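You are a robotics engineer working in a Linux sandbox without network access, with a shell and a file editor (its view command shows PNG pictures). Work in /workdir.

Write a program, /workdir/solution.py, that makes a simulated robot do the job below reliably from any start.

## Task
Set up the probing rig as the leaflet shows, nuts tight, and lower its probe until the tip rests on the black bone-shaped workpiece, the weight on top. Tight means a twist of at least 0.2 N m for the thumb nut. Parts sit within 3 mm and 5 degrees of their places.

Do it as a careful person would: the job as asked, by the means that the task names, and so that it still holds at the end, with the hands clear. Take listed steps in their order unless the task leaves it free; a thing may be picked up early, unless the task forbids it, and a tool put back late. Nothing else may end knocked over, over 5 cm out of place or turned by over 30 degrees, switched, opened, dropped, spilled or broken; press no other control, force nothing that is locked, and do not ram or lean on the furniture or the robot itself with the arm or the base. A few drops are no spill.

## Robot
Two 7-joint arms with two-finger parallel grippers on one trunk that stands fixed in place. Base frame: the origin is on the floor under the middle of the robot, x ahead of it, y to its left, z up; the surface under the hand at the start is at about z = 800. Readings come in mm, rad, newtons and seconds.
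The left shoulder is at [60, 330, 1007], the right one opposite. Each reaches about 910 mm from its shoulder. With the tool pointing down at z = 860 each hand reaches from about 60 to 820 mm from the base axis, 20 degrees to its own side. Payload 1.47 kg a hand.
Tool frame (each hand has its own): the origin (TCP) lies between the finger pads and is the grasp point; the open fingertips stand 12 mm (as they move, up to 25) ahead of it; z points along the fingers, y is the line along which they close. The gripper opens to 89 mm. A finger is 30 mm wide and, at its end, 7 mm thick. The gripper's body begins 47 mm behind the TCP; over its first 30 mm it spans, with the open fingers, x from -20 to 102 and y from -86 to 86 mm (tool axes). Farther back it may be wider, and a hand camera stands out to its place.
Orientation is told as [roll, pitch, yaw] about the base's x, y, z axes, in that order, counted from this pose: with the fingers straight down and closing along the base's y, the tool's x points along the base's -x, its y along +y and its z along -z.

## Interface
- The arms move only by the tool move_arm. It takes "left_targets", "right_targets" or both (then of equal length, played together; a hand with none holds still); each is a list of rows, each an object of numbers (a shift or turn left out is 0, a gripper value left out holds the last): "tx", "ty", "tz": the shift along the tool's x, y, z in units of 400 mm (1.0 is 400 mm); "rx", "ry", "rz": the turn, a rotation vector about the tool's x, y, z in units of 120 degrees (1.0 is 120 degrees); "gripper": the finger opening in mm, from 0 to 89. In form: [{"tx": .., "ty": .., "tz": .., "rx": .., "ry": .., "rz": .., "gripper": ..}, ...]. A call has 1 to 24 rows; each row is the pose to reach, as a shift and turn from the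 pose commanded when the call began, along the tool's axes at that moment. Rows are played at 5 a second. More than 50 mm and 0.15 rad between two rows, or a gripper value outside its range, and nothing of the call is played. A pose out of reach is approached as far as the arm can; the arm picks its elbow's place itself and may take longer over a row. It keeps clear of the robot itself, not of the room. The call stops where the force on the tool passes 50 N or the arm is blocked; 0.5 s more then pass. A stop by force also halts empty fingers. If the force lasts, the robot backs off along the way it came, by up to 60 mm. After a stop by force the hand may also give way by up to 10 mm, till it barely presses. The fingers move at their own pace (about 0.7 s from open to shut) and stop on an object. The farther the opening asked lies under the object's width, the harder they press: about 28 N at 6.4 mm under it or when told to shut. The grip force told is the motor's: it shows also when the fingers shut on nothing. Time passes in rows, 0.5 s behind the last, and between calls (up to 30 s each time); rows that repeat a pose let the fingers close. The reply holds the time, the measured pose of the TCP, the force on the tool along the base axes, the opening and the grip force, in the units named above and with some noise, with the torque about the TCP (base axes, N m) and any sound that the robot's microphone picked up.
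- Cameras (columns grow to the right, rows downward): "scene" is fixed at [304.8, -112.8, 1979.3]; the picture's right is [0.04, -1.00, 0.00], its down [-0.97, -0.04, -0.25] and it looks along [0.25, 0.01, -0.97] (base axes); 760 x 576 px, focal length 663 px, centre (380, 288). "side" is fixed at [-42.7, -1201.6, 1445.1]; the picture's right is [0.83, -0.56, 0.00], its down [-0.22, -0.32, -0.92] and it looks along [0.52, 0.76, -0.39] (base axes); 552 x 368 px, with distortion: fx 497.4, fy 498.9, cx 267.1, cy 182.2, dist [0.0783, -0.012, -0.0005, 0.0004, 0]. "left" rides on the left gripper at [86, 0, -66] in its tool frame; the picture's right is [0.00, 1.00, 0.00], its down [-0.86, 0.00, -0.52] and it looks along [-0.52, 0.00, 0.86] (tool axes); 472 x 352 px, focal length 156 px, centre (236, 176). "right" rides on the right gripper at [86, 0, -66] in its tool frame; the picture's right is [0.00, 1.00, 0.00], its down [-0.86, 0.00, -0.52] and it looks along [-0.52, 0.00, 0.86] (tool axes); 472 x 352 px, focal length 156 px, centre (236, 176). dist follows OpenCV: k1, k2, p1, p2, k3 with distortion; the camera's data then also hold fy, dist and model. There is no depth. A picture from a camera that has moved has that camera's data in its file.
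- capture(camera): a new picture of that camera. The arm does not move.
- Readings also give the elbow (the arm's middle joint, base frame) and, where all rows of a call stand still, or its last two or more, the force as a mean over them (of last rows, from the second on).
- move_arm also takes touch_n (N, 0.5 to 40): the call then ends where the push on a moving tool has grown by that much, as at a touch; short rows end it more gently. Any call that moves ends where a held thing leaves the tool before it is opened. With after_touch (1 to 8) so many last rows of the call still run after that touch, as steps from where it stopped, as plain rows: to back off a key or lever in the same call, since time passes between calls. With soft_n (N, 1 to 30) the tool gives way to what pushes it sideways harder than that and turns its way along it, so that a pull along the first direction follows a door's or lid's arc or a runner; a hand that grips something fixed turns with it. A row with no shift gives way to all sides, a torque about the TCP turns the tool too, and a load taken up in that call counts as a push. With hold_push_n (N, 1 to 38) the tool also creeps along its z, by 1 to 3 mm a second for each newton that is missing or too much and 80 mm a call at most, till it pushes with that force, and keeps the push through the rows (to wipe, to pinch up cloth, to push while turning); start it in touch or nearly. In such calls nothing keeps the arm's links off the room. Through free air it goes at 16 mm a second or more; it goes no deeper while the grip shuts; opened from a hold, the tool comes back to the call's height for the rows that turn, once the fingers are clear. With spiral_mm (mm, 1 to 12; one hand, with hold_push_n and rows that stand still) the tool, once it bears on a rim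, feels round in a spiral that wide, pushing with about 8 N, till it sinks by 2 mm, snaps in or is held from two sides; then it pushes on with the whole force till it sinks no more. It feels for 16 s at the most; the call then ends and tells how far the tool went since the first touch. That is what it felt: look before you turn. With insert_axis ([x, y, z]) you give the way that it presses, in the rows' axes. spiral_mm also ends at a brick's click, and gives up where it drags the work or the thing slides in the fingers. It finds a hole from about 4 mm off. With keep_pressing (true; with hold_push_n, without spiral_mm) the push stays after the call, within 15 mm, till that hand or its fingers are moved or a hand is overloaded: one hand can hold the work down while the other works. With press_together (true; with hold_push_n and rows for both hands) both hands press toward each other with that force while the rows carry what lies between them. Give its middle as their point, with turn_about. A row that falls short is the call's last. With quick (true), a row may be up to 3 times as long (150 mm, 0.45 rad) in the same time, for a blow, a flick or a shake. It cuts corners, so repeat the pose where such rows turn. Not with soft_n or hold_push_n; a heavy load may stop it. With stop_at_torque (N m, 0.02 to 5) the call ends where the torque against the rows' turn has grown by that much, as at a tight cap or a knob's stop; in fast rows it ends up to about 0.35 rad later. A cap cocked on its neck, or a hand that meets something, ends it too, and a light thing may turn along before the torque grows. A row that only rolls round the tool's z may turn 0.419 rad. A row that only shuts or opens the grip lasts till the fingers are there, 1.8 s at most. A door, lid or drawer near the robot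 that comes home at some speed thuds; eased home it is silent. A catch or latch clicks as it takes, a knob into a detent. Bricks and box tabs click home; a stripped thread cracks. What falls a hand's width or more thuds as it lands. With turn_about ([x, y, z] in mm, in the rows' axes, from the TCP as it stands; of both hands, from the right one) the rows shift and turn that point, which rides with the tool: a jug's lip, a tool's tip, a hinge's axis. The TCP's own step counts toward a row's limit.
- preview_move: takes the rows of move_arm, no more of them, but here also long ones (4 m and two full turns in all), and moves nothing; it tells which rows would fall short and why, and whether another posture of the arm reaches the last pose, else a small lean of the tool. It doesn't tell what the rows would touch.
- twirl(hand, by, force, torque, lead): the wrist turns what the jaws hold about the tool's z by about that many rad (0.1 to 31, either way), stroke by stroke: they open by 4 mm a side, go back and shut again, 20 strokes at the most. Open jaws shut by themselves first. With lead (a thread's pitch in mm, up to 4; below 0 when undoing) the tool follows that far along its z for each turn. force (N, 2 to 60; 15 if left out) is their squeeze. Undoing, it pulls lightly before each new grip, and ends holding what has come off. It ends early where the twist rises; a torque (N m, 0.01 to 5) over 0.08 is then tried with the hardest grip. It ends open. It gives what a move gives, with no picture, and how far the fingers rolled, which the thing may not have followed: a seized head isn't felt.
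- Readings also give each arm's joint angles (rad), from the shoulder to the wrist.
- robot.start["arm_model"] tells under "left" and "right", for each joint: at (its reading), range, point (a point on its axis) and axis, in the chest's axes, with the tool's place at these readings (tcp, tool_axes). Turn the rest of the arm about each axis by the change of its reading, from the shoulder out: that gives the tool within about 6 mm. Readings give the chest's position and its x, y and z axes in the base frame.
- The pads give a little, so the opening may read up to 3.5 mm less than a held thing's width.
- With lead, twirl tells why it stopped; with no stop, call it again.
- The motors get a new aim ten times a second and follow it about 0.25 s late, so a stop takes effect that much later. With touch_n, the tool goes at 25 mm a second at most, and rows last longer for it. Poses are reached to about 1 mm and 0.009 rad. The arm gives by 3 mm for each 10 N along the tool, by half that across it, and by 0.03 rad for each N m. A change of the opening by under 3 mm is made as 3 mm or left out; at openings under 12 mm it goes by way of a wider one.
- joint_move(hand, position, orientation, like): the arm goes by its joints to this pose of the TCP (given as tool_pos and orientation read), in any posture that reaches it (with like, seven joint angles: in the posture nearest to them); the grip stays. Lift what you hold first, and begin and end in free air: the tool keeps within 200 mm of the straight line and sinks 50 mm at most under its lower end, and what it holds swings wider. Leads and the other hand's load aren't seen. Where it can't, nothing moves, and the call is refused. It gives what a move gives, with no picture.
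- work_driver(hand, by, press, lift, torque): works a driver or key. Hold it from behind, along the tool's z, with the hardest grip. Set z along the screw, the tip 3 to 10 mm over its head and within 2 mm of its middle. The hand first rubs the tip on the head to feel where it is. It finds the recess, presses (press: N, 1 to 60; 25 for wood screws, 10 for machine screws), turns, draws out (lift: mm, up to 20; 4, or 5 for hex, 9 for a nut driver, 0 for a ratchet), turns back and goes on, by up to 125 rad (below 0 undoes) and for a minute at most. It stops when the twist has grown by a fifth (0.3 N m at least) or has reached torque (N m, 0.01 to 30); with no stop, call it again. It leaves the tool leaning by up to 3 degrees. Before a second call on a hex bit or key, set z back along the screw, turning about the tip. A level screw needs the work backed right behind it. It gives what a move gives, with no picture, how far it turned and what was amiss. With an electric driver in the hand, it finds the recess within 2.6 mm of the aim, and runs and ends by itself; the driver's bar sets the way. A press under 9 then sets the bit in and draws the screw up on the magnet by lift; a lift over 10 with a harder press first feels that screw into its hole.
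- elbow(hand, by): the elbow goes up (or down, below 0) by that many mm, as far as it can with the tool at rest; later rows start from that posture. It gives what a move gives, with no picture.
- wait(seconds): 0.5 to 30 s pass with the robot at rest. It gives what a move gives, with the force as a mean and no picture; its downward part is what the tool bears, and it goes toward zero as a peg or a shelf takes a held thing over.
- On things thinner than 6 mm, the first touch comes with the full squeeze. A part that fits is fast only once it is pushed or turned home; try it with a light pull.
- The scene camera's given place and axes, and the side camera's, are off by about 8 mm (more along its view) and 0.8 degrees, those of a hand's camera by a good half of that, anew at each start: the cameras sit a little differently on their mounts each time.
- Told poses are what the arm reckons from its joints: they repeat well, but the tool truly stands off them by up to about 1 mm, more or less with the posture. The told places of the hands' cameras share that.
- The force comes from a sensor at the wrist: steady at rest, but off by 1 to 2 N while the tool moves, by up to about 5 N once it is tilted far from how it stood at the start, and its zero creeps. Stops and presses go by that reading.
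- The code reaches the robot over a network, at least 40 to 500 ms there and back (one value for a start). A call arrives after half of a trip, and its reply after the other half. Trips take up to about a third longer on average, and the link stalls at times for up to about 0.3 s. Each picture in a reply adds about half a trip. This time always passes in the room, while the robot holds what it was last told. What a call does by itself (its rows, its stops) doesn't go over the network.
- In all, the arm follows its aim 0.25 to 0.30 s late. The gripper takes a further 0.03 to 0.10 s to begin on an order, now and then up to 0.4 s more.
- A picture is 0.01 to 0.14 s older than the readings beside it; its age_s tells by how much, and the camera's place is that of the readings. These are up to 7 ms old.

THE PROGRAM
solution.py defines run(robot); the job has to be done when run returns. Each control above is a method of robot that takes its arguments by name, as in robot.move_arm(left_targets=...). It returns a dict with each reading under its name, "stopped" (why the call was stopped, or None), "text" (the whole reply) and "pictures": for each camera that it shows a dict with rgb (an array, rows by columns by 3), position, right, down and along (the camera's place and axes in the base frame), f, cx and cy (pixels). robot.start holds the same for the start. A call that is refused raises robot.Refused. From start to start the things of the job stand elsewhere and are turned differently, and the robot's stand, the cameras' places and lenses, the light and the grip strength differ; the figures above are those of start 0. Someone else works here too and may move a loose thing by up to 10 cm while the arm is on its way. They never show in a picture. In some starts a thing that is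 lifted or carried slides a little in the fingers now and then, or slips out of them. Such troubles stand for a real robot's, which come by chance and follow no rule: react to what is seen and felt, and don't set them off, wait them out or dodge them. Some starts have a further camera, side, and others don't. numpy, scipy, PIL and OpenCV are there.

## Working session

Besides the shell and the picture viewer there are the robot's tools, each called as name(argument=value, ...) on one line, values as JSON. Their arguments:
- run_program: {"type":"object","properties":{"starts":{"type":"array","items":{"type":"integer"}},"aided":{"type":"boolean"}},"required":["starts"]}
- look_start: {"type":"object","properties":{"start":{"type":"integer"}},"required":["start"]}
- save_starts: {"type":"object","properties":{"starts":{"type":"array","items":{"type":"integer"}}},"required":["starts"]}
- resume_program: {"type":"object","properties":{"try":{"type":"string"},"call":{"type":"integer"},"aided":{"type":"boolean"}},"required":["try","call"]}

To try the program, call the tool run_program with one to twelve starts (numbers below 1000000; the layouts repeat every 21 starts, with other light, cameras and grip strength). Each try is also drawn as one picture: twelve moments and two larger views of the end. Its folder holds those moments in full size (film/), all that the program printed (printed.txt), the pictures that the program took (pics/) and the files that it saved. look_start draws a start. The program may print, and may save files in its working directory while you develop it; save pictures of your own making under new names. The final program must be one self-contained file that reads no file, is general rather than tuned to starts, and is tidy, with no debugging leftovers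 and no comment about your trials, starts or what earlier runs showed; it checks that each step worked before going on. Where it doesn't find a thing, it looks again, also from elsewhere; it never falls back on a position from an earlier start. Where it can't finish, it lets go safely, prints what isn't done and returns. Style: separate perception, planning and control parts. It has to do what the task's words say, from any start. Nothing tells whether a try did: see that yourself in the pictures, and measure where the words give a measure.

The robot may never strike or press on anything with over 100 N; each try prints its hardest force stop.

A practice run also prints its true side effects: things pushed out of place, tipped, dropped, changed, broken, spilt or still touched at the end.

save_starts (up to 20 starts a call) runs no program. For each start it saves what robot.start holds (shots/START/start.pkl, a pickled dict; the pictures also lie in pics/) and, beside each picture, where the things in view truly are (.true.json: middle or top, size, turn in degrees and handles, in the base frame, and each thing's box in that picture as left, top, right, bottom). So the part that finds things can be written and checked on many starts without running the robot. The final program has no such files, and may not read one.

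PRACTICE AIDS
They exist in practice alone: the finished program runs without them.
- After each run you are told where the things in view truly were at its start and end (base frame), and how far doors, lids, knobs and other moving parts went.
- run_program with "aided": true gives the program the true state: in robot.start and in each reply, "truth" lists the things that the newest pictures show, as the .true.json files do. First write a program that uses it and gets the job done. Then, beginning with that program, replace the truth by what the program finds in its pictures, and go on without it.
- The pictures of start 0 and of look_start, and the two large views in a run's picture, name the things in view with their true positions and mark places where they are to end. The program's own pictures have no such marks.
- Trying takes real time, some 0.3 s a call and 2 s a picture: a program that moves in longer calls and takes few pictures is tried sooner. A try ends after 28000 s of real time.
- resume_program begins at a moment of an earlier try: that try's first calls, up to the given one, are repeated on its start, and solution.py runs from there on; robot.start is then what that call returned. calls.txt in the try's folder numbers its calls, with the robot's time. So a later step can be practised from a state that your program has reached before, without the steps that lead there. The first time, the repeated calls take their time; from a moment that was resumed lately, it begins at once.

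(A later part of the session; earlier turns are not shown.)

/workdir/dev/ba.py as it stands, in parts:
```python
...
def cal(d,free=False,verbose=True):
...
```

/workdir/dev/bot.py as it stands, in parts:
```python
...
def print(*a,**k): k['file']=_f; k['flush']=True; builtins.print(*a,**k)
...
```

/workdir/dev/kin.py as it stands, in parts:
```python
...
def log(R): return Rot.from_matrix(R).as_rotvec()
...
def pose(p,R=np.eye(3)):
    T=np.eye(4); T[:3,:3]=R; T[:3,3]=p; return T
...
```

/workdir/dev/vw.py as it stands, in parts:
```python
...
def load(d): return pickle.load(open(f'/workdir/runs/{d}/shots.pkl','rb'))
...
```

View /workdir/pics/a.png

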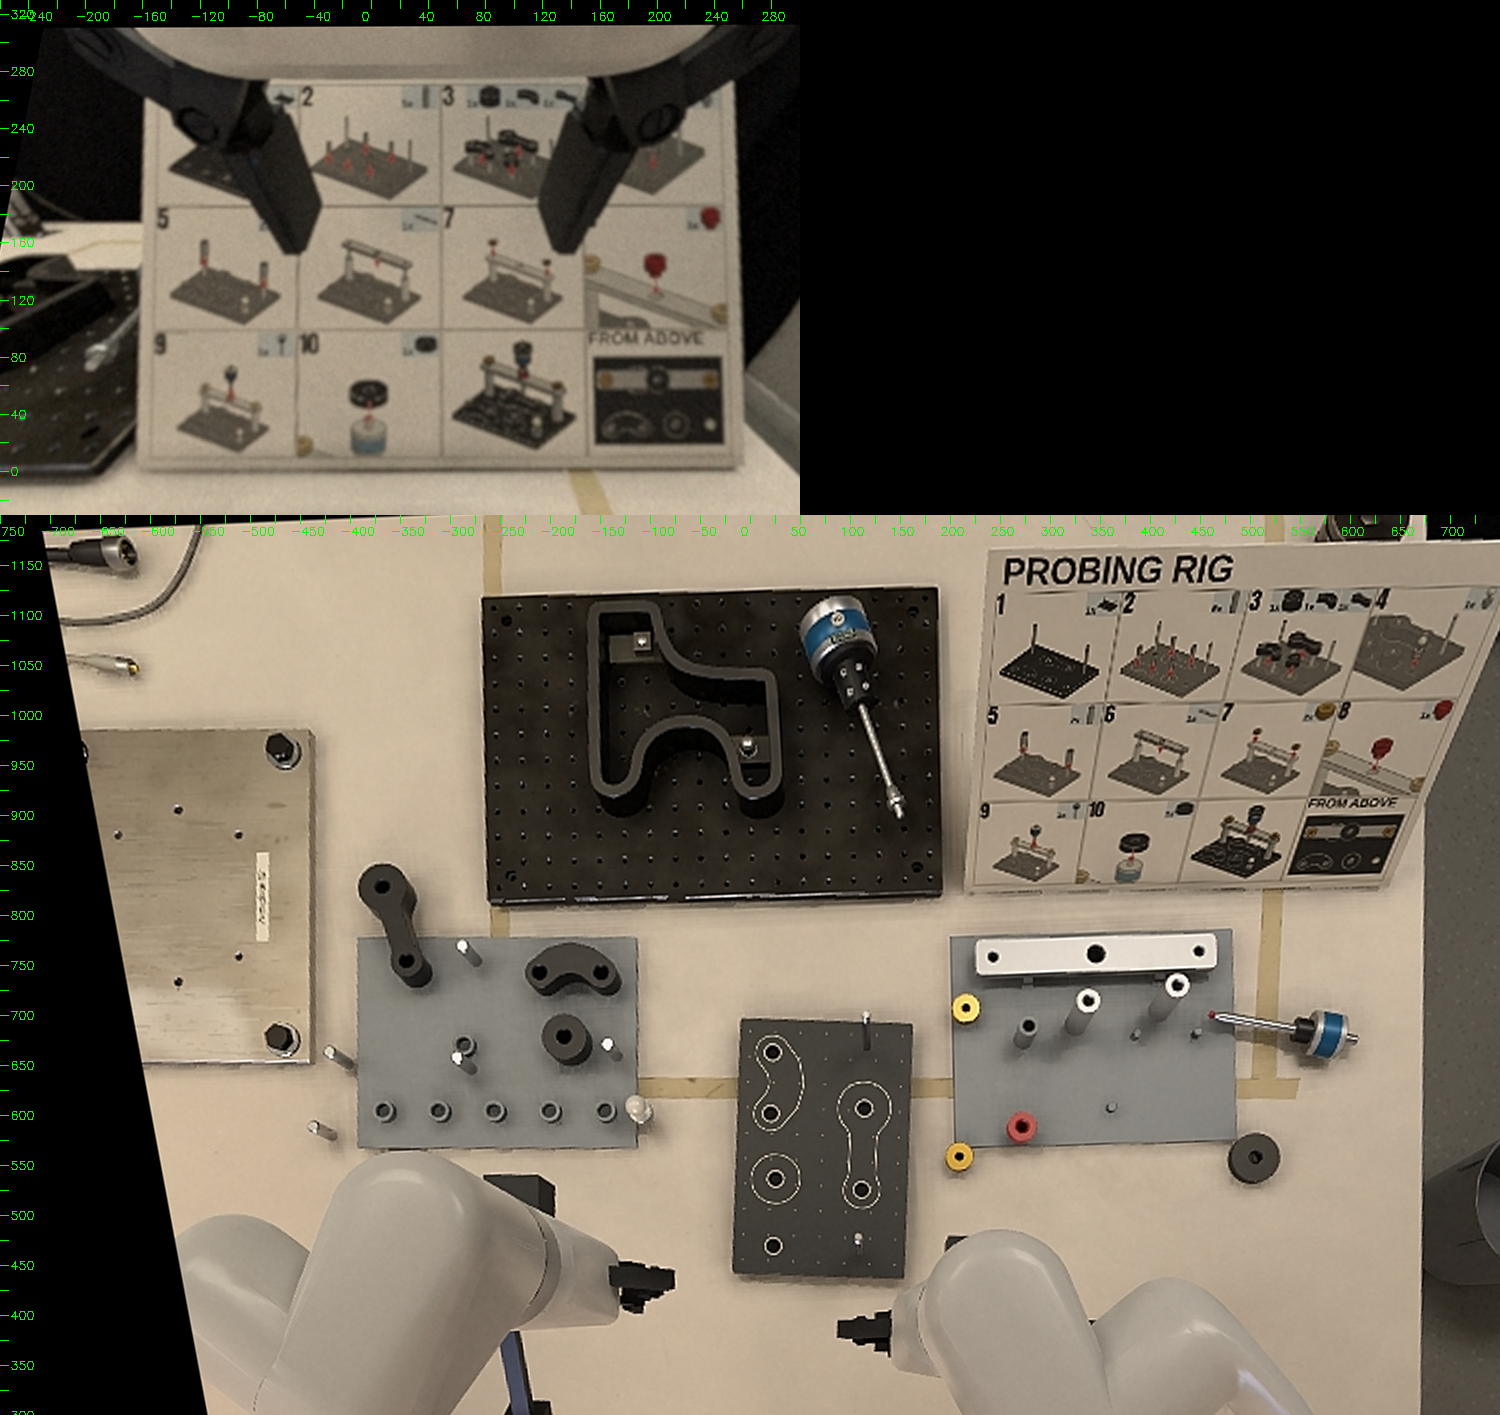

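```bash
cd /workdir/dev
python3 - <<'E'
from vw import *
from kin import *
import ba
np.set_printoptions(suppress=True,linewidth=200)
for d in ('005_start21','005_start24'):
  for h in ('left','right'):
    r=[]
    for p in load(d):
        if p['hand']==h:
            C=pose(p['position'],np.array([p['right'],p['down'],p['along']]).T); m=np.linalg.inv(p['T'])@C
            r.append(np.r_[m[:3,3],np.degrees(log(m[:3,:3]))])
    r=np.array(r); print(d,h,r.mean(0).round(2),r.std(0).round(2))
# calibrate with the tool reading instead
old=ba.load
def load2(d):
    S=old(d); a=np.radians(31.2); M=pose([86,0,-66],np.array([[0,1,0],[-np.cos(a),0,-np.sin(a)],[-np.sin(a),0,np.cos(a)]]).T)
    for p in S:
        if p['T'] is not None: C=p['T']@M; p['position']=C[:3,3]; p['right'],p['down'],p['along']=C[:3,:3].T
    return S
ba.load=load2
for d in ('005_start21','005_start24'): ba.cal(d)
E
```

```text
005_start21 left [ 86.41   0.22 -66.21 -24.4  -24.43  87.55] [0.62 0.61 0.27 0.04 0.05 0.08]
005_start21 right [ 86.59  -0.05 -65.69 -24.39 -24.42  87.53] [0.39 0.48 0.31 0.06 0.04 0.08]
005_start24 left [ 86.48  -0.2  -66.24 -24.41 -24.43  87.64] [0.71 0.5  0.3  0.09 0.07 0.07]
005_start24 right [ 86.4   -0.04 -65.8  -24.41 -24.42  87.57] [0.37 0.45 0.3  0.07 0.06 0.05]
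005_start21 base [552.62 -60.42 817.99] 178.44 [553.0, -60.0, 858.0] 178.0 
 L [ 0.1  2.8 -1. ] [-0.25  0.2  -0.99] R [-0.8 -5.2 -0.9] [ 0.18  0.03 -0.22]
l6[0.5 0.4]0.18 l6[-0.1 -0.2]0.18 l6[ 0.2 -0.2]0.08 l6[-0.1  0. ]0.16 l6[-0.4 -0.1]0.12 l6[-0.2  0. ]0.16 r5[-0.2  0.3]0.28 r6[ 0.  -0.1]0.11 r6[0.  0.2]0.14 r6[-0.  -0.3]0.16 r6[ 0.1 -0.2]0.12 r6[0.  0.1]0.11
005_start24 base [549.38  12.17 817.98] 6.85 [549.0, 13.0, 858.0] 7.0 
 L [-5.2  0.5  4.4] [0.12 0.42 0.27] R [2.3 1.4 8.3] [0.4  0.26 0.08]
l5[-0.9  0. ]0.21 l6[-0.8 -0.4]0.22 l6[ 0.5 -0.3]0.14 l6[ 0.5 -0. ]0.22 l6[0.6 0.2]0.30 l6[0.  0.5]0.38 r6[ 0.4 -0.5]0.35 r6[ 0.2 -0.4]0.32 r6[-0.8 -0.5]0.27 r6[-0.1  0.3]0.28 r6[-0.1  0.5]0.33 r6[0.4 0.7]0.42
```

```bash
cd /workdir; cat > src/a_geometry.py <<'E'
"""Sets up the probing rig as its leaflet shows.

The file has five parts: geometry, the shapes of things, perception, planning and control, followed by the job
itself. Lengths are in mm, angles in rad, and poses are 4 x 4 matrices in the robot's base frame.
"""

import itertools
import warnings
from dataclasses import dataclass

import cv2
import numpy as np
from scipy.optimize import least_squares
from scipy.spatial.transform import Rotation

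# ======================================================================================================================
# Geometry
# ======================================================================================================================

UP = np.array([0.0, 0.0, 1.0])
FINGERS_DOWN = np.diag([-1.0, 1.0, -1.0])


def turn(vector):
    """Rotation matrices for one or many rotation vectors."""
    vector = np.asarray(vector, float)
    return Rotation.from_rotvec(vector.reshape(-1, 3)).as_matrix().reshape(vector.shape[:-1] + (3, 3))


def turn_vector(rotation):
    return Rotation.from_matrix(rotation).as_rotvec()


def about(axis, angle):
    return turn(np.multiply.outer(angle, np.eye(3)["xyz".index(axis)]))


def pose(position=(0.0, 0.0, 0.0), rotation=np.eye(3)):
    position = np.asarray(position, float)
    result = np.zeros(np.broadcast_shapes(position.shape[:-1], rotation.shape[:-2]) + (4, 4))
    result[..., :3, :3], result[..., :3, 3], result[..., 3, 3] = rotation, position, 1.0
    return result


def inverse(frame):
    back = np.swapaxes(frame[..., :3, :3], -1, -2)
    return pose(-np.einsum("...ij,...j->...i", back, frame[..., :3, 3]), back)


def apply(frame, points):
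    """Carries a point, or rows of points, out of one or many frames."""
    points = np.asarray(points, float)
    if points.ndim == 1:
        return frame[..., :3, :3] @ points + frame[..., :3, 3]
    return points @ np.swapaxes(frame[..., :3, :3], -1, -2) + frame[..., None, :3, 3]


def shifted(frame, shift):
    return pose(frame[..., :3, 3] + shift, frame[..., :3, :3])


def raised(frame, height):
    return shifted(frame, np.multiply.outer(height, UP))


def twisted(frame, twist, pivot):
    """The frame after a shift (twist[:3]) and a turn (twist[3:]) about the pivot."""
    spin = turn(twist[..., 3:])
    position = np.einsum("...ij,...j->...i", spin, frame[..., :3, 3] - pivot) + pivot + twist[..., :3]
    return pose(position, spin @ frame[..., :3, :3])


def between(start, end, fraction):
    spin = turn(np.multiply.outer(fraction, turn_vector(end[:3, :3] @ start[:3, :3].T)))
    return pose(start[:3, 3] + np.multiply.outer(fraction, end[:3, 3] - start[:3, 3]), spin @ start[:3, :3])


def gap(first, second):
    """Distance and angle between two poses."""
    return (np.linalg.norm(first[:3, 3] - second[:3, 3]),
            np.linalg.norm(turn_vector(first[:3, :3] @ second[:3, :3].T)))


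def unit(vector):
    return vector / (np.linalg.norm(vector, axis=-1, keepdims=True) + 1e-9)


def tilt(frame):
    return np.arccos(np.clip(frame[..., 2, 2], -1.0, 1.0))


def heading(frame):
    return np.arctan2(frame[..., 1, 0], frame[..., 0, 0])


def swing(source, target):
    """The smallest rotation that takes one unit vector onto another."""
    axis = np.cross(source, target)
    angle = np.arctan2(np.linalg.norm(axis, axis=-1), np.sum(source * target, -1))
    return turn(unit(axis + [1e-7, 0.0, 0.0]) * angle[..., None])


def levelled(frame, pivot=(0.0, 0.0, 0.0)):
    """The frame turned about one of its own points until its z is vertical."""
    rotation = swing(frame[:3, 2], UP) @ frame[:3, :3]
    return pose(apply(frame, pivot) - rotation @ pivot, rotation)


def tool_rotation(facing, lean=0.0):
    """Fingers down with the camera towards `facing`; a positive lean points them that way and raises the camera."""
    return about("z", facing) @ about("y", -np.asarray(lean)) @ np.diag([1.0, -1.0, -1.0])


def rotation_from_reading(angles):
    return Rotation.from_euler("xyz", angles).as_matrix() @ FINGERS_DOWN


def reading_from_rotation(rotation):
    with warnings.catch_warnings():
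        warnings.simplefilter("ignore")
        return Rotation.from_matrix(rotation @ FINGERS_DOWN).as_euler("xyz")


def lattice(*axes):
    return np.stack(np.meshgrid(*axes, indexing="ij"), -1).reshape(-1, len(axes))


def spaced(low, high, step):
    return np.linspace(low, high, int(np.ceil((high - low) / step - 1e-6)) + 1)


def circle(radius, centre=(0.0, 0.0), count=32):
    angles = np.arange(count) * 2 * np.pi / count
    return np.c_[np.cos(angles), np.sin(angles)] * radius + centre


def rectangle(x_low, x_high, y_low, y_high):
    return np.array([[x_low, y_low], [x_high, y_low], [x_high, y_high], [x_low, y_high]], float)


def at_height(points, height):
    return np.c_[points, np.full(len(points), float(height))]


def prism(outline, low, high):
    return np.vstack([at_height(outline, low), at_height(outline, high)])


def walk(loop, step, least=8):
    """Evenly spaced points on a closed polygon, with their directions and their spacing."""
    closed = np.vstack([loop, loop[:1]])
    along = np.r_[0.0, np.cumsum(np.linalg.norm(np.diff(closed, axis=0), axis=1))]
    count = max(least, int(round(along[-1] / step)))

    def point(distance):
        return np.stack([np.interp(distance % along[-1], along, closed[:, k]) for k in range(2)], -1)

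    stations = (np.arange(count) + 0.5) * along[-1] / count
    return point(stations), unit(point(stations + 1.5) - point(stations - 1.5)), along[-1] / count


def blend_outline(strokes, fillet, grow=0.0):
    """Outline of round-ended strokes (start, end, radius) with filleted inner corners, counter-clockwise."""
    scale, half = 5.0, 100.0
    canvas = np.zeros((int(2 * half * scale),) * 2, np.uint8)
    grid = lattice(*[np.arange(len(canvas)) / scale - half] * 2)[:, ::-1]
    for start, end, radius in strokes:
        start, span = np.array(start, float), np.subtract(end, start)
        along = np.clip((grid - start) @ span / max(span @ span, 1e-9), 0.0, 1.0)
        inside = np.linalg.norm(grid - start - along[:, None] * span, axis=1) <= radius + fillet
        canvas |= inside.reshape(canvas.shape)
    depth = cv2.distanceTransform(canvas, cv2.DIST_L2, cv2.DIST_MASK_PRECISE) / scale
    loops, _ = cv2.findContours(np.uint8(depth > fillet - grow), cv2.RETR_EXTERNAL, cv2.CHAIN_APPROX_NONE)
    return loops[0][::-4, 0] / scale - half


E
cat > src/b_shapes.py <<'E'
# ======================================================================================================================
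# Shapes of the parts, the bench and the hand
# ======================================================================================================================

METAL, DARK, RED, BRASS, BLUE = range(5)


@dataclass
class Marks:
    """What a shape shows to each of N eyes: M edge points with direction and visible length, and K colour spots."""

    points: np.ndarray
    tangents: np.ndarray
    lengths: np.ndarray
    spots: np.ndarray
    spot_weights: np.ndarray
    tones: np.ndarray


class Turned:
    """A body of revolution about z with its foot at the origin: sections (low, high, radius, tone) and a ball."""

    printed = False
    round = True
    ELEVATIONS = np.radians(np.arange(-87.5, 88.0, 5.0))

    def __init__(self, name, sections, bore=0.0, ball=None, anchor=None):
        self.name, self.sections, self.bore, self.ball = name, sections, bore, ball
        self.solids = [section[:3] for section in sections]
        self.pieces = [prism(circle(radius, count=16), a, b) for low, high, radius in self.solids
                       for a, b in itertools.pairwise(spaced(low, high, 9.0))]
        if ball:
            centre, radius, _ = ball
            self.solids.append((centre - 0.55 * radius, centre + 0.55 * radius, 0.9 * radius))
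            self.pieces.append(np.vstack([at_height(circle(radius * np.cos(a), count=12), centre + radius * np.sin(a))
                                          for a in np.radians([-80, -40, 0, 40, 80])]))
        self.skin = np.unique(np.vstack(self.pieces), axis=0)
        self.height = self.skin[:, 2].max()
        self.radius = max(solid[2] for solid in self.solids)
        self.anchor = np.array([0.0, 0.0, anchor or self.height / 2])
        self.size = max(self.height / 2, self.radius)
        views = [self._seen_from(self.anchor + 170.0 * np.array([np.cos(e), 0.0, np.sin(e)]), self.size / 3.5)
                 for e in self.ELEVATIONS]
        self.table = [np.float32([view[k] for view in views]) for k in range(5)]
        self.tones = views[0][5]

    def marks(self, eyes, fine):
        azimuth = np.arctan2(eyes[:, 1], eyes[:, 0])
        reach = np.hypot(eyes[:, 0], eyes[:, 1])
        if fine:
            *arrays, tones = self._seen_from(np.array([reach[0], 0.0, eyes[0, 2]]), 1.8)
            points, tangents, lengths, spots, weights = (array[None] for array in arrays)
        else:
            elevation = np.arctan2(eyes[:, 2] - self.anchor[2], reach)
            index = np.clip((elevation / np.pi + 0.5) * len(self.ELEVATIONS), 0, len(self.ELEVATIONS) - 1).astype(int)
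            points, tangents, lengths, spots, weights = (array[index] for array in self.table)
            tones = self.tones
        spin = np.zeros((len(eyes), 3, 3), np.float32)
        spin[:, 0, 0] = spin[:, 1, 1] = np.cos(azimuth)
        spin[:, 0, 1], spin[:, 1, 0], spin[:, 2, 2] = np.sin(azimuth), -np.sin(azimuth), 1.0
        return Marks(points @ spin, tangents @ spin, lengths, spots @ spin, weights, tones)

    def _seen_from(self, eye, step):
        """Rims, limbs and colour spots as seen from an eye in the x-z plane."""
        edges, spots = [], []

        def add_ring(height, radius, shown=True):
            ring = circle(1.0, count=max(8, 2 * int(np.pi * radius / step)))
            edges.append((at_height(ring * radius, height), at_height(ring[:, ::-1] * [-1, 1], 0.0),
                          np.full(len(ring), shown * 2 * np.pi * radius / len(ring))))

        for height, radius in sorted({(z, r) for low, high, r, _ in self.sections for z in (low, high)}):
            add_ring(height, radius)
        if self.bore:
            add_ring(self.sections[-1][1], self.bore, eye[2] > self.height)
            add_ring(0.0, self.bore, eye[2] < 0.0)
        for low, high, radius, tone in self.sections:
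            count = max(1, int(round((high - low) / step)))
            heights = low + (np.arange(count) + 0.5) * (high - low) / count
            grazing = np.arccos(min(1.0, radius / max(eye[0], 1e-6)))
            for side in (-1.0, 1.0):
                limb = np.tile([radius * np.cos(grazing), side * radius * np.sin(grazing)], (count, 1))
                edges.append((np.c_[limb, heights], np.tile(UP, (count, 1)),
                              np.full(count, (grazing > 0.3) * (high - low) / count)))
            wall = radius * np.array([[0.87, -0.5], [0.87, 0.5]])
            face = circle(0.75 * radius, count=4)
            spots += [(p, tone, radius * (high - low)) for p in at_height(wall, (low + high) / 2)]
            spots += [(p, tone, radius * radius * 0.8) for p in at_height(face, high if eye[2] > high else low)]
        if self.ball:
            height, radius, tone = self.ball
            sight = unit(eye - height * UP)
            plane = np.array([[0.0, 1.0, 0.0], np.cross(sight, [0.0, 1.0, 0.0])])
            ring = circle(1.0, count=max(8, 2 * int(np.pi * radius / step)))
            edges.append((height * UP + radius * ring @ plane, (ring[:, ::-1] * [-1, 1]) @ plane,
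                          np.full(len(ring), 2 * np.pi * radius / len(ring))))
            spots.append((height * UP + radius * sight, tone, np.pi * radius * radius))
        points, tangents, lengths = (np.concatenate(column) for column in zip(*edges))
        places, tones, areas = (np.array(column) for column in zip(*spots))
        return points, tangents, lengths * self._open(points, eye), places, areas * self._open(places, eye), tones

    def _open(self, points, eye):
        """Which points the body itself does not hide from the eye."""
        rays = eye - points
        rise = np.where(np.abs(rays[:, 2]) < 1e-6, 1e-6, rays[:, 2])
        nearest = -np.sum(points[:, :2] * rays[:, :2], 1) / (np.sum(rays[:, :2] ** 2, 1) + 1e-9)
        hidden = np.zeros(len(points), bool)
        for low, high, radius in self.solids:
            first, last = np.sort([(low + 0.1 - points[:, 2]) / rise, (high - 0.1 - points[:, 2]) / rise], axis=0)
            closest = points[:, :2] + np.clip(nearest, np.maximum(first, 0.0), last)[:, None] * rays[:, :2]
            hidden |= (last > 0.0) & (np.hypot(*closest.T) < radius - 0.1)
        return ~hidden


class Flat:
    """Outlines drawn up along z from the origin, with round holes (centre, radius) through them."""

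    round = False

    def __init__(self, name, outlines, height, holes=(), spots=(), tone=METAL, printed=False, coarse_step=8.0):
        self.name, self.height, self.holes, self.printed = name, height, holes, printed
        self.outlines = outlines
        corners = np.vstack(outlines)
        self.anchor = np.r_[(corners.min(0) + corners.max(0)) / 2, height / 2]
        self.size = np.ptp(corners, axis=0).max() / 2
        self.spots = at_height(np.reshape(spots, (-1, 2)), height)
        self.tones = np.full(len(self.spots), tone)
        self.edges = {False: self._edges(coarse_step, False), True: self._edges(2.5, not printed)}
        rim = np.vstack([walk(outline, 2.5)[0] for outline in outlines])
        self.skin = prism(rim, 0.0, height)
        cuts = spaced(corners[:, 0].min(), corners[:, 0].max(), 8.0)
        self.pieces = [prism(rim[(rim[:, 0] > a - 2.6) & (rim[:, 0] < b + 2.6)], 0.0, height)
                       for a, b in itertools.pairwise(cuts)]

    def _edges(self, step, with_foot):
        """Rows of point, direction, length and whether the edge lies at the foot."""
        loops = [(outline, self.height) for outline in self.outlines]
        loops += [(circle(radius, centre), self.height) for centre, radius in self.holes]
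        loops += [(outline, 0.0) for outline in self.outlines if with_foot]
        rows = []
        for loop, height in loops:
            points, tangents, length = walk(loop, step)
            rows.append(np.c_[at_height(points, height), at_height(tangents, 0.0),
                              np.tile([length, height < self.height], (len(points), 1))])
        return np.float32(np.vstack(rows))

    def marks(self, eyes, fine):
        edges = self.edges[fine]
        points, tangents, lengths, at_foot = edges[:, :3], edges[:, 3:6], edges[:, 6], edges[:, 7] > 0
        if fine:
            lengths = lengths * (~at_foot | (np.sum(np.cross(tangents, UP) * unit(eyes[0] - points), 1) > 0.1))
        return Marks(points[None], tangents[None], lengths * (eyes[:, 2:] > self.height), self.spots[None],
                     np.ones((1, len(self.spots))), self.tones)


BONE_STROKES = [((-40, 0), (-40, 0), 24.0), ((-40, 0), (40, 0), 11.0), ((40, 0), (40, 0), 16.0)]
BOW_SPINE = [(-30.0, 0.0), (-17.4, 10.1), (0.0, 14.9), (17.4, 10.1), (30.0, 0.0)]
BOW_STROKES = [(a, b, 14.5) for a, b in itertools.pairwise(BOW_SPINE)]
BRIDGE_OUTLINE = np.vstack([circle(5.0, corner, 16)[np.arange(4 * k, 4 * k + 5) % 16]
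                            for k, corner in enumerate([(112, 12), (-112, 12), (-112, -12), (112, -12)])])

DOWEL = Turned("dowel", [(0, 42, 6.0, METAL)])
ROUND = Turned("round workpiece", [(0, 26, 22.0, DARK)], bore=6.8)
BALL = Turned("datum ball", [(0, 11, 6.0, METAL), (11, 25, 11.0, METAL), (25, 37, 3.5, METAL)], ball=(46, 10.0, METAL))
COLUMN = Turned("column", [(0, 72, 11.0, METAL)], bore=5.0)
NUT = Turned("thumb nut", [(0, 12, 13.0, BRASS)], bore=4.0)
BUSH = Turned("guide bush", [(0, 11, 8.0, RED), (11, 25, 14.0, RED)], bore=6.0)
PROBE = Turned("probe", [(10, 85, 5.0, METAL), (85, 101, 11.0, DARK), (101, 107, 21.0, METAL), (107, 127, 21.0, BLUE),
                         (127, 133, 21.0, METAL), (133, 147, 4.0, METAL)], ball=(3, 3.0, RED), anchor=117)
WEIGHT = Turned("weight", [(0, 14, 24.0, DARK)], bore=5.0)
BONE = Flat("bone-shaped workpiece", [blend_outline(BONE_STROKES, 16.0)], 26.0, [((-40, 0), 6.8), ((40, 0), 6.8)],
            [(-56, 0), (-40, 16), (-40, -16), (-22, 0), (-8, 0), (8, 0), (24, 0), (40, 11), (40, -11)], DARK)
BOW = Flat("bowed workpiece", [blend_outline(BOW_STROKES, 14.0)], 26.0, [((-30, 0), 6.8), ((30, 0), 6.8)],
           [(-38, -7), (-18, 4), (-18, 18), (0, 8), (0, 22), (18, 4), (18, 18), (38, -7)], DARK)
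BRIDGE = Flat("bridge", [BRIDGE_OUTLINE], 12.0, [((-100, 0), 5.0), ((0, 0), 8.5), ((100, 0), 5.0)],
              [(x, y) for x in (-75, -30, 30, 75) for y in (-9, 9)], coarse_step=14.0)

# The base's frame has its origin in the middle of its top face.
BASE_THICKNESS, HOLE_DEPTH, STUD_HEIGHT = 18.0, 12.0, 98.0
BONE_PLACE, BOW_PLACE, ROUND_PLACE, BALL_PLACE = (0.0, 40.0), (-62.0, -52.0), (32.0, -45.0), (98.0, -45.0)
DOWEL_PLACES = [(-40.0, 40.0), (40.0, 40.0), (-92.0, -52.0), (-32.0, -52.0), ROUND_PLACE]
STUD_PLACES = [(-100.0, 40.0), (100.0, 40.0)]
BASE_OUTLINE = rectangle(-125, 125, -85, 85)
BASE = Flat("base", [BASE_OUTLINE], 0.0, spots=lattice([-110, -70, 0, 75, 110], [-70, 0, 75]), tone=DARK)
BASE_PRINT = Flat("base print",
                  [blend_outline(BONE_STROKES, 16.0, 2.0) + BONE_PLACE, circle(24.0, ROUND_PLACE, 64),
                   blend_outline(BOW_STROKES, 14.0, 2.0) + BOW_PLACE],
                  0.0, [(place, 8.0) for place in DOWEL_PLACES + [BALL_PLACE]], printed=True, coarse_step=6.0)

# The bench's frame has its origin on the table top, midway between the two trays.
TRAY_HEIGHT = 6.0
TRAY_OUTLINES = [rectangle(-105, 105, y - 140, y + 140) for y in (300, -300)]
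BOARD_OUTLINE = rectangle(135, 435, -143, 307)
TABLE_OUTLINE = rectangle(-380, 450, -625, 760)
TRAYS = Flat("trays", TRAY_OUTLINES, TRAY_HEIGHT, coarse_step=14.0)
BENCH = Flat("bench", TRAY_OUTLINES + [BOARD_OUTLINE], TRAY_HEIGHT, spots=lattice([160, 200], [-110, 80, 270]),
             tone=DARK, coarse_step=30.0)
BENCH_PLATES = [prism(outline, 0.0, TRAY_HEIGHT) for outline in TRAY_OUTLINES] + [
    prism(BOARD_OUTLINE, 0.0, 15.0), prism(rectangle(-20, 312, 483, 775), 0.0, 18.0)]
TUBE_PLACE, TUBE_HEIGHT = (0.0, -230.0), 46.0
BENCH_POSTS = ([prism(circle(10.0, (-70, y), 16), 6.0, 16.0) for y in range(192, 409, 54)]
               + [prism(circle(10.0, (-5, 330), 16), 6.0, 16.0), prism(circle(9.5, TUBE_PLACE, 16), 6.0, TUBE_HEIGHT)]
               + [prism(circle(4.5, place, 8), 6.0, 20.0) for place in [(0, -340), (0, -400), (-70, -315)]]
               + [prism(rectangle(53, 97, y - 5, y + 5), 6.0, 16.0) for y in (-235, -365)]
               + [prism(circle(19.0, (x, 513), 12), 18.0, 34.0) for x in (5, 288)]
               + [prism(rectangle(200, 435, -143, 210), 15.0, 95.0)])
LEAFLET = [prism(rectangle(x, x + 8, -590, -158), 0.0, min(300.0, (x - 142) * 1.9)) for x in range(150, 330, 8)]


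def finger_reach(opening):
    """How far the fingertips stand ahead of the tool's origin."""
    return np.sqrt(55.0 ** 2 - (opening / 2 - 9.0) ** 2) - 30.0


def finger_boxes(opening):
    """Pads and finger backs as (x, y, z) ranges in the tool's frame."""
    tip, half = finger_reach(opening), opening / 2
    one_side = [((-15, 15), (half, half + 7), (tip - 12, tip)), ((-15, 15), (half, half + 14), (tip - 50, tip - 12))]
    return one_side + [(x, (-y[1], -y[0]), z) for x, y, z in one_side]


def housing_boxes(opening):
    """Finger links, gripper body, connector, camera and wrist as (x, y, z) ranges in the tool's frame."""
    tip, half = finger_reach(opening), opening / 2
    links = [((-14, 14), (half, half + 26), (tip - 62, tip - 42)),
             ((-10, 10), (half, 56 + 0.37 * opening), (-88, tip - 58))]
    return links + [(x, (-y[1], -y[0]), z) for x, y, z in links] + [
        ((-24, 32), (-54, 54), (-90, -46)), ((-35, 38), (-52, 52), (-160, -90)), ((-60, -25), (-25, 25), (-122, -80)),
        ((72, 114), (-19, 19), (-100, -60)), ((33, 80), (-7, 7), (-130, -88)), ((-42, 42), (-45, 45), (-230, -160))]


def box_skin(boxes, step):
    """Points on the faces of boxes."""
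    skins = []
    for box in boxes:
        points = lattice(*[spaced(low, high, step) for low, high in box])
        skins.append(points[np.any((points == np.min(box, 1)) | (points == np.max(box, 1)), axis=1)])
    return np.vstack(skins)


@dataclass(eq=False)
class Part:
    """A part whose pose is known."""

    shape: object
    pose: np.ndarray
    support: float = 1.0

    @property
    def centre(self):
        return apply(self.pose, self.shape.anchor)

    def pieces(self):
        return [apply(self.pose, piece) for piece in self.shape.pieces]


E
cat > src/c_perception.py <<'E'
# ======================================================================================================================
# Perception
# ======================================================================================================================

DIRECTIONS = 8


class View:
    """A picture with its camera, its edge and colour maps, and the place of the hand that took it."""

    def __init__(self, picture, correction=np.eye(4), tool=None, opening=None):
        self.told = pose(picture["position"], Rotation.from_matrix(
            np.array([picture["right"], picture["down"], picture["along"]]).T).as_matrix())
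        self.focal, self.centre = float(picture["f"]), np.array([picture["cx"] - 0.5, picture["cy"] - 0.5])
        self.tool, self.opening = tool, opening
        self.image = cv2.GaussianBlur(np.float32(picture["rgb"]), (0, 0), 0.7)
        self.rows, self.columns = self.image.shape[:2]
        self.correct(correction)
        self._find_tones()
        self._find_edges(np.float32(picture["rgb"]))

    def correct(self, correction):
        """Takes the camera's true seat on its mount into account."""
        self.camera = self.told @ correction
        self.eye = self.camera[:3, 3]
        self.to_camera = inverse(self.camera)
        self.depth = self.hand_depth = np.full((self.rows, self.columns), np.inf, np.float32)
        if self.tool is not None:
            boxes = finger_boxes(self.opening) + housing_boxes(self.opening)[:5]
            for box in boxes:
                self._paint(self.depth, apply(self.tool, lattice(*box)), 0.0)
            self.depth = self.hand_depth = cv2.erode(self.depth, np.ones((3, 3)))

    def project(self, points):
        local = apply(self.to_camera, points)
        return local[..., :2] * self.focal / np.maximum(local[..., 2:], 5.0) + self.centre, local[..., 2]

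    def hide_behind(self, pieces):
        """Notes which pixels the hand and the given convex pieces cover, and at what depth."""
        self.depth = self.hand_depth.copy()
        depths = [self.project(piece.mean(0))[1] for piece in pieces]
        for index in np.argsort(depths)[::-1]:
            if depths[index] > 20.0:
                self._paint(self.depth, pieces[index], depths[index])
        self.depth = cv2.erode(np.minimum(self.depth, self.hand_depth), np.ones((3, 3)))

    def cells(self, pixels, depths, slack=6.0):
        """Flat pixel indices of projected points, and whether the points are in plain view."""
        column, row = np.rint(pixels[..., 0]).astype(np.int32), np.rint(pixels[..., 1]).astype(np.int32)
        inside = (column > 1) & (column < self.columns - 2) & (row > 1) & (row < self.rows - 2) & (depths > 20.0)
        index = (row * self.columns + column) * inside
        return index, inside & (self.depth.ravel()[index] > depths + slack)

    def _paint(self, canvas, points, value):
        pixels = np.clip(self.project(points)[0], -3000, 3000)
        cv2.fillConvexPoly(canvas, cv2.convexHull(np.int32(np.rint(pixels))), float(value))

    def _find_tones(self):
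        colours = self.image[self.hand_depth > 0][::7]
        light = colours.sum(1)
        table = np.median(colours[(light >= np.percentile(light, 65)) & (light <= np.percentile(light, 92))], 0)
        table = np.maximum(table, table[0] * np.array([1.0, 0.8, 0.65]))
        red, green, blue = np.moveaxis((self.image + 6.0) / (table + 6.0), -1, 0)
        is_red = (red > 1.55 * green) & (red > 1.4 * blue) & (red > 0.22)
        is_brass = (blue < 0.62 * green) & (green > 0.62 * red) & (red > 0.2)
        is_blue = (blue > 1.75 * red) & (blue > 0.25)
        plain = ~(is_red | is_brass | is_blue)
        self.tones = np.stack([plain, plain & (green < 0.52), is_red, is_brass, is_blue]).reshape(5, -1)

    def _find_edges(self, raw):
        smooth = cv2.GaussianBlur(raw, (0, 0), 1.0)
        crisp = smooth - 0.6 * cv2.GaussianBlur(raw, (0, 0), 3.0)
        dx, dy = (cv2.Sobel(crisp, cv2.CV_32F, *order, scale=1 / 8) for order in ((1, 0), (0, 1)))
        xx, yy, xy = (dx * dx).mean(2), (dy * dy).mean(2), (dx * dy).mean(2)
        steepness = np.sqrt(np.hypot(xx - yy, 2 * xy))
        angle = 0.5 * np.arctan2(2 * xy, xx - yy)
        self.noise = max(0.3, float(np.percentile(steepness[self.hand_depth > 0], 45)))
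        column, row = np.meshgrid(np.arange(self.columns, dtype=np.float32), np.arange(self.rows, dtype=np.float32))
        crest = np.ones(steepness.shape, bool)
        for side in (-1.0, 1.0):
            crest &= steepness >= cv2.remap(steepness, column + side * np.cos(angle), row + side * np.sin(angle),
                                            cv2.INTER_LINEAR)
        floor = 2.6 * self.noise + 0.2 * cv2.dilate(steepness, np.ones((7, 7)))
        strength = crest * steepness ** 3 / (steepness ** 3 + floor ** 3)
        narrow, wide = [], []
        for k in range(DIRECTIONS):
            aligned = np.float32(strength * np.maximum(np.cos(2 * (angle - k * np.pi / DIRECTIONS)), 0.0) ** 2)
            narrow.append(cv2.GaussianBlur(cv2.dilate(aligned, np.ones((3, 3))) * 0.7 + aligned * 0.3, (0, 0), 0.5))
            spread = cv2.GaussianBlur(cv2.dilate(aligned, np.ones((3, 3))), (0, 0), 1.3)
            wide.append(np.clip(1.3 * (spread - 0.6 * cv2.blur(spread, (17, 17))), 0.0, 1.0))
        self.edges = {False: np.uint8(np.array(narrow) * 255).ravel(), True: np.uint8(np.array(wide) * 255).ravel()}


def outline_in(view, shape, poses, fine):
    """A shape's marks in a view: pixels, depths, unit normals and lengths in pixels, with the marks themselves."""
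    relative = np.float32(view.to_camera @ poses)
    eyes = -np.einsum("nji,nj->ni", relative[:, :3, :3], relative[:, :3, 3])
    marks = shape.marks(eyes, fine)
    spin = np.swapaxes(relative[:, :3, :3], 1, 2)
    points, tangents = marks.points @ spin + relative[:, None, :3, 3], marks.tangents @ spin
    depths = np.maximum(points[..., 2], 5.0)
    rays = points[..., :2] / depths[..., None]
    run = tangents[..., :2] - rays * tangents[..., 2:]
    stretch = np.sqrt(run[..., 0] ** 2 + run[..., 1] ** 2) + 1e-6
    normals = np.stack([-run[..., 1], run[..., 0]], -1) / stretch[..., None]
    return rays * view.focal + np.float32(view.centre), depths, normals, marks.lengths * stretch * view.focal / depths, marks


def score(shape, poses, views, wide=False):
    """How well the views bear out each pose, from 0 to 1: edges where they belong, and the right colours."""
    found, sought, right_colour, coloured = np.zeros((4, len(poses)), np.float32)
    centres = apply(poses, shape.anchor)
    for view in views:
        pixels, depths = view.project(centres)
        margin = shape.size * view.focal / np.maximum(depths, 20.0)
        near = (depths > 20.0) & np.all(np.abs(pixels - view.centre) < view.centre + margin[:, None], axis=1)
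        if view.tool is not None:
            near &= np.linalg.norm(centres - view.eye, axis=1) < 330.0 + shape.size
        chosen = np.flatnonzero(near)
        for batch in np.array_split(chosen, len(chosen) // 1500 + 1) if len(chosen) else ():
            pixels, depths, normals, lengths, marks = outline_in(view, shape, poses[batch], False)
            index, seen = view.cells(pixels, depths)
            direction = np.rint(np.arctan2(normals[..., 1], normals[..., 0]) * (DIRECTIONS / np.pi)).astype(np.int32)
            lengths = lengths * seen
            response = view.edges[wide][(direction % DIRECTIONS) * (view.rows * view.columns) + index]
            found[batch] += np.sum(lengths * response, 1) / 255
            sought[batch] += lengths.sum(1)
            if len(marks.tones):
                index, seen = view.cells(*view.project(apply(poses[batch], marks.spots)))
                weights = marks.spot_weights * seen
                right_colour[batch] += np.sum(weights * view.tones[marks.tones, index], 1)
                coloured[batch] += weights.sum(1)
    return found / (sought + 40.0) * (0.15 + 0.85 * (right_colour + 1e-3) / (coloured + 1e-3))


def best_apart(shape, poses, scores, count, spacing, angle=0.5):
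    """Indices of the best poses that differ from one another."""
    order = np.argsort(-scores)[:6000]
    centres, axes = apply(poses[order], shape.anchor), poses[order, :3, 2 if shape.round else 0]
    alive, kept = np.ones(len(order), bool), []
    while alive.any() and len(kept) < count:
        k = np.argmax(alive)
        kept.append(order[k])
        alive &= (np.linalg.norm(centres - centres[k], axis=1) > spacing) | (axes @ axes[k] < np.cos(angle))
    return np.array(kept, int)


def climb(shape, poses, views, spread, rounds=6, tries=40):
    """Improves each pose by a shrinking random search; `spread` holds the first step sizes along and about x, y, z."""
    random = np.random.default_rng(0)
    for k in range(rounds):
        steps = random.normal(size=(len(poses), tries, 6)) * spread * 0.72 ** k
        steps[:, 0] = 0.0
        trials = twisted(poses[:, None], steps, apply(poses, shape.anchor)[:, None])
        scores = score(shape, trials.reshape(-1, 4, 4), views, wide=k < rounds // 2).reshape(len(poses), tries)
        poses = trials[np.arange(len(poses)), scores.argmax(1)]
    return poses, scores.max(1)


def match_edges(view, shape, frame, width):
    """Looks for the edge (or printed line) next to each visible mark.

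    Gives the marks' places, how far their pictures move along the normal for a shift of one mm, the offsets to the
    edges in pixels, the edges' strengths from 0 to 1, and the marks' lengths in pixels."""
    pixels, depths, normals, lengths, marks = outline_in(view, shape, frame[None], True)
    keep = view.cells(pixels[0], depths[0], -4.0)[1] & (lengths[0] > 0.05)
    pixels, depths, normals, lengths = (array[0][keep] for array in (pixels, depths, normals, lengths))
    if len(pixels) < 4:
        return None
    reach = np.ceil(2.5 * width) + 3.0
    offsets = np.arange(-reach, reach + 0.1, 0.5)
    profile = 0.0
    for aside in (-1.0, 0.0, 1.0):
        path = pixels[:, None] + normals[:, None] * offsets[:, None] + aside * normals[:, None, ::-1] * [-1, 1]
        profile += cv2.remap(view.image, np.float32(path), None, cv2.INTER_LINEAR, borderMode=cv2.BORDER_REPLICATE) / 3
    if shape.printed:
        grey = profile.mean(2)
        signal, offsets = np.maximum(grey[:, 4:-4] - np.maximum(grey[:, :-8], grey[:, 8:]), 0.0) / 4, offsets[4:-4]
        peaks = grey[:, 4:-4]
    else:
        signal, offsets = np.sqrt(np.mean((profile[:, 3:] - profile[:, :-3]) ** 2, 2)) / 1.5, offsets[:-3] + 0.75
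        peaks = signal
    floor = 4.5 * view.noise + 0.25 * signal.max(1, keepdims=True)
    strength = (signal ** 3 / (signal ** 3 + floor ** 3))[:, 1:-1]
    before, here, after = peaks[:, :-2], peaks[:, 1:-1], peaks[:, 2:]
    strength *= (here >= before) & (here > after)
    places = offsets[1:-1] + np.clip(0.25 * (before - after) / np.minimum(before + after - 2 * here, -1e-6), -0.3, 0.3)
    choice = np.argmax(strength * np.exp(-0.5 * (places / width) ** 2), 1)
    rows = np.arange(len(pixels))
    slope = np.c_[normals * view.focal, -np.sum(normals * (pixels - view.centre), 1)] / depths[:, None]
    return (apply(frame, marks.points[0][keep]), slope @ view.camera[:3, :3].T, places[rows, choice],
            strength[rows, choice], lengths)


@dataclass
class Fit:
    pose: np.ndarray
    support: float
    seen: float
    information: np.ndarray


def fit(shape, frame, views, spread, widths=(2.5, 2.0, 1.5, 1.2, 1.0, 0.8, 0.8), play=0.6, axes=np.eye(3)):
    """Draws a pose onto the edges in the views.

    `spread` is how far the pose may be off along and about `axes`; `play` is how far each camera may be off."""
    start = frame
    pivot = apply(frame, shape.anchor)
    basis = np.kron(np.eye(2), axes) * spread
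    state = np.zeros(6 + 3 * len(views))
    support = seen = 0.0
    for width in widths:
        matrix, vector = np.eye(len(state)), -state.copy()
        support = seen = 0.0
        for k, view in enumerate(views):
            own = np.r_[0:6, 6 + 3 * k:9 + 3 * k]
            matched = match_edges(view, shape, shifted(frame, play * state[own[6:]]), width)
            if matched is None:
                continue
            points, slopes, offsets, strengths, lengths = matched
            jacobian = np.c_[np.c_[slopes, np.cross(points - pivot, slopes)] @ basis, play * slopes]
            weights = strengths * np.minimum(lengths, 4.0) / (1 + (offsets / (0.7 * width)) ** 2) ** 2
            matrix[np.ix_(own, own)] += jacobian.T @ (jacobian * weights[:, None])
            vector[own] += jacobian.T @ (weights * offsets)
            support += np.sum(lengths * strengths * np.exp(-0.5 * (offsets / 0.8) ** 2))
            seen += lengths.sum()
        state += 1.25 * np.linalg.solve(matrix, vector) if width > widths[-1] else np.linalg.solve(matrix, vector)
        frame = twisted(start, basis @ state[:6], pivot)
    covariance = basis @ np.linalg.inv(matrix)[:6, :6] @ basis.T
    return Fit(frame, support / (seen + 30.0), seen, np.linalg.inv(covariance + 1e-10 * np.eye(6)))


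def around(frame, pivot, reach, step, angles):
    """Poses shifted over the table and turned about the vertical."""
    shifts = spaced(-reach, reach, step)
    moves = lattice(shifts, shifts, [0.0], [0.0], [0.0], angles)
    return twisted(frame, moves, apply(frame, pivot))


def find_in_scene(shape, view, height, angles, step):
    """The best few poses of a large flat thing anywhere in the scene camera's picture."""
    places = at_height(lattice(np.arange(300.0, 950.0, step), np.arange(-350.0, 350.0, step)), height)
    poses = pose(places[:, None], about("z", angles)).reshape(-1, 4, 4)
    dark = view.tones[DARK][view.cells(*view.project(apply(poses, shape.spots[::2])))[0]].mean(1)
    poses = poses[dark > 0.6]
    if not len(poses):
        return []
    poses = poses[best_apart(shape, poses, score(shape, poses, [view], wide=True), 8, 25.0, 0.2)]
    poses, scores = climb(shape, poses, [view], np.array([4, 4, 6, 0, 0, 3.0 / shape.size]), rounds=8)
    return [poses[k] for k in np.argsort(-scores)]


def find_print(view, guess, reach, angles):
    """Fits the base's printed pattern in one picture, searching round a guess."""
    poses = around(guess, np.zeros(3), reach, 2.5, angles)
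    poses = poses[best_apart(BASE_PRINT, poses, score(BASE_PRINT, poses, [view], wide=True), 4, 6.0, 0.1)]
    poses, scores = climb(BASE_PRINT, poses, [view], np.array([2, 2, 4, 0.01, 0.01, 0.02]), rounds=8, tries=60)
    return fit(BASE_PRINT, poses[scores.argmax()], [view], np.array([9, 9, 9, 0.03, 0.03, 0.05]), play=0.0)


def calibrate(sightings, base):
    """Finds the base and the seat of each hand camera from fits (hand, view, fit) made with the told cameras."""
    hands = sorted({hand for hand, _, _ in sightings})
    arm_error = np.diag([0.5] * 3 + [0.002] * 3) ** 2
    whiten = [np.linalg.cholesky(np.linalg.inv(np.linalg.inv(found.information) + arm_error)).T
              for _, _, found in sightings]

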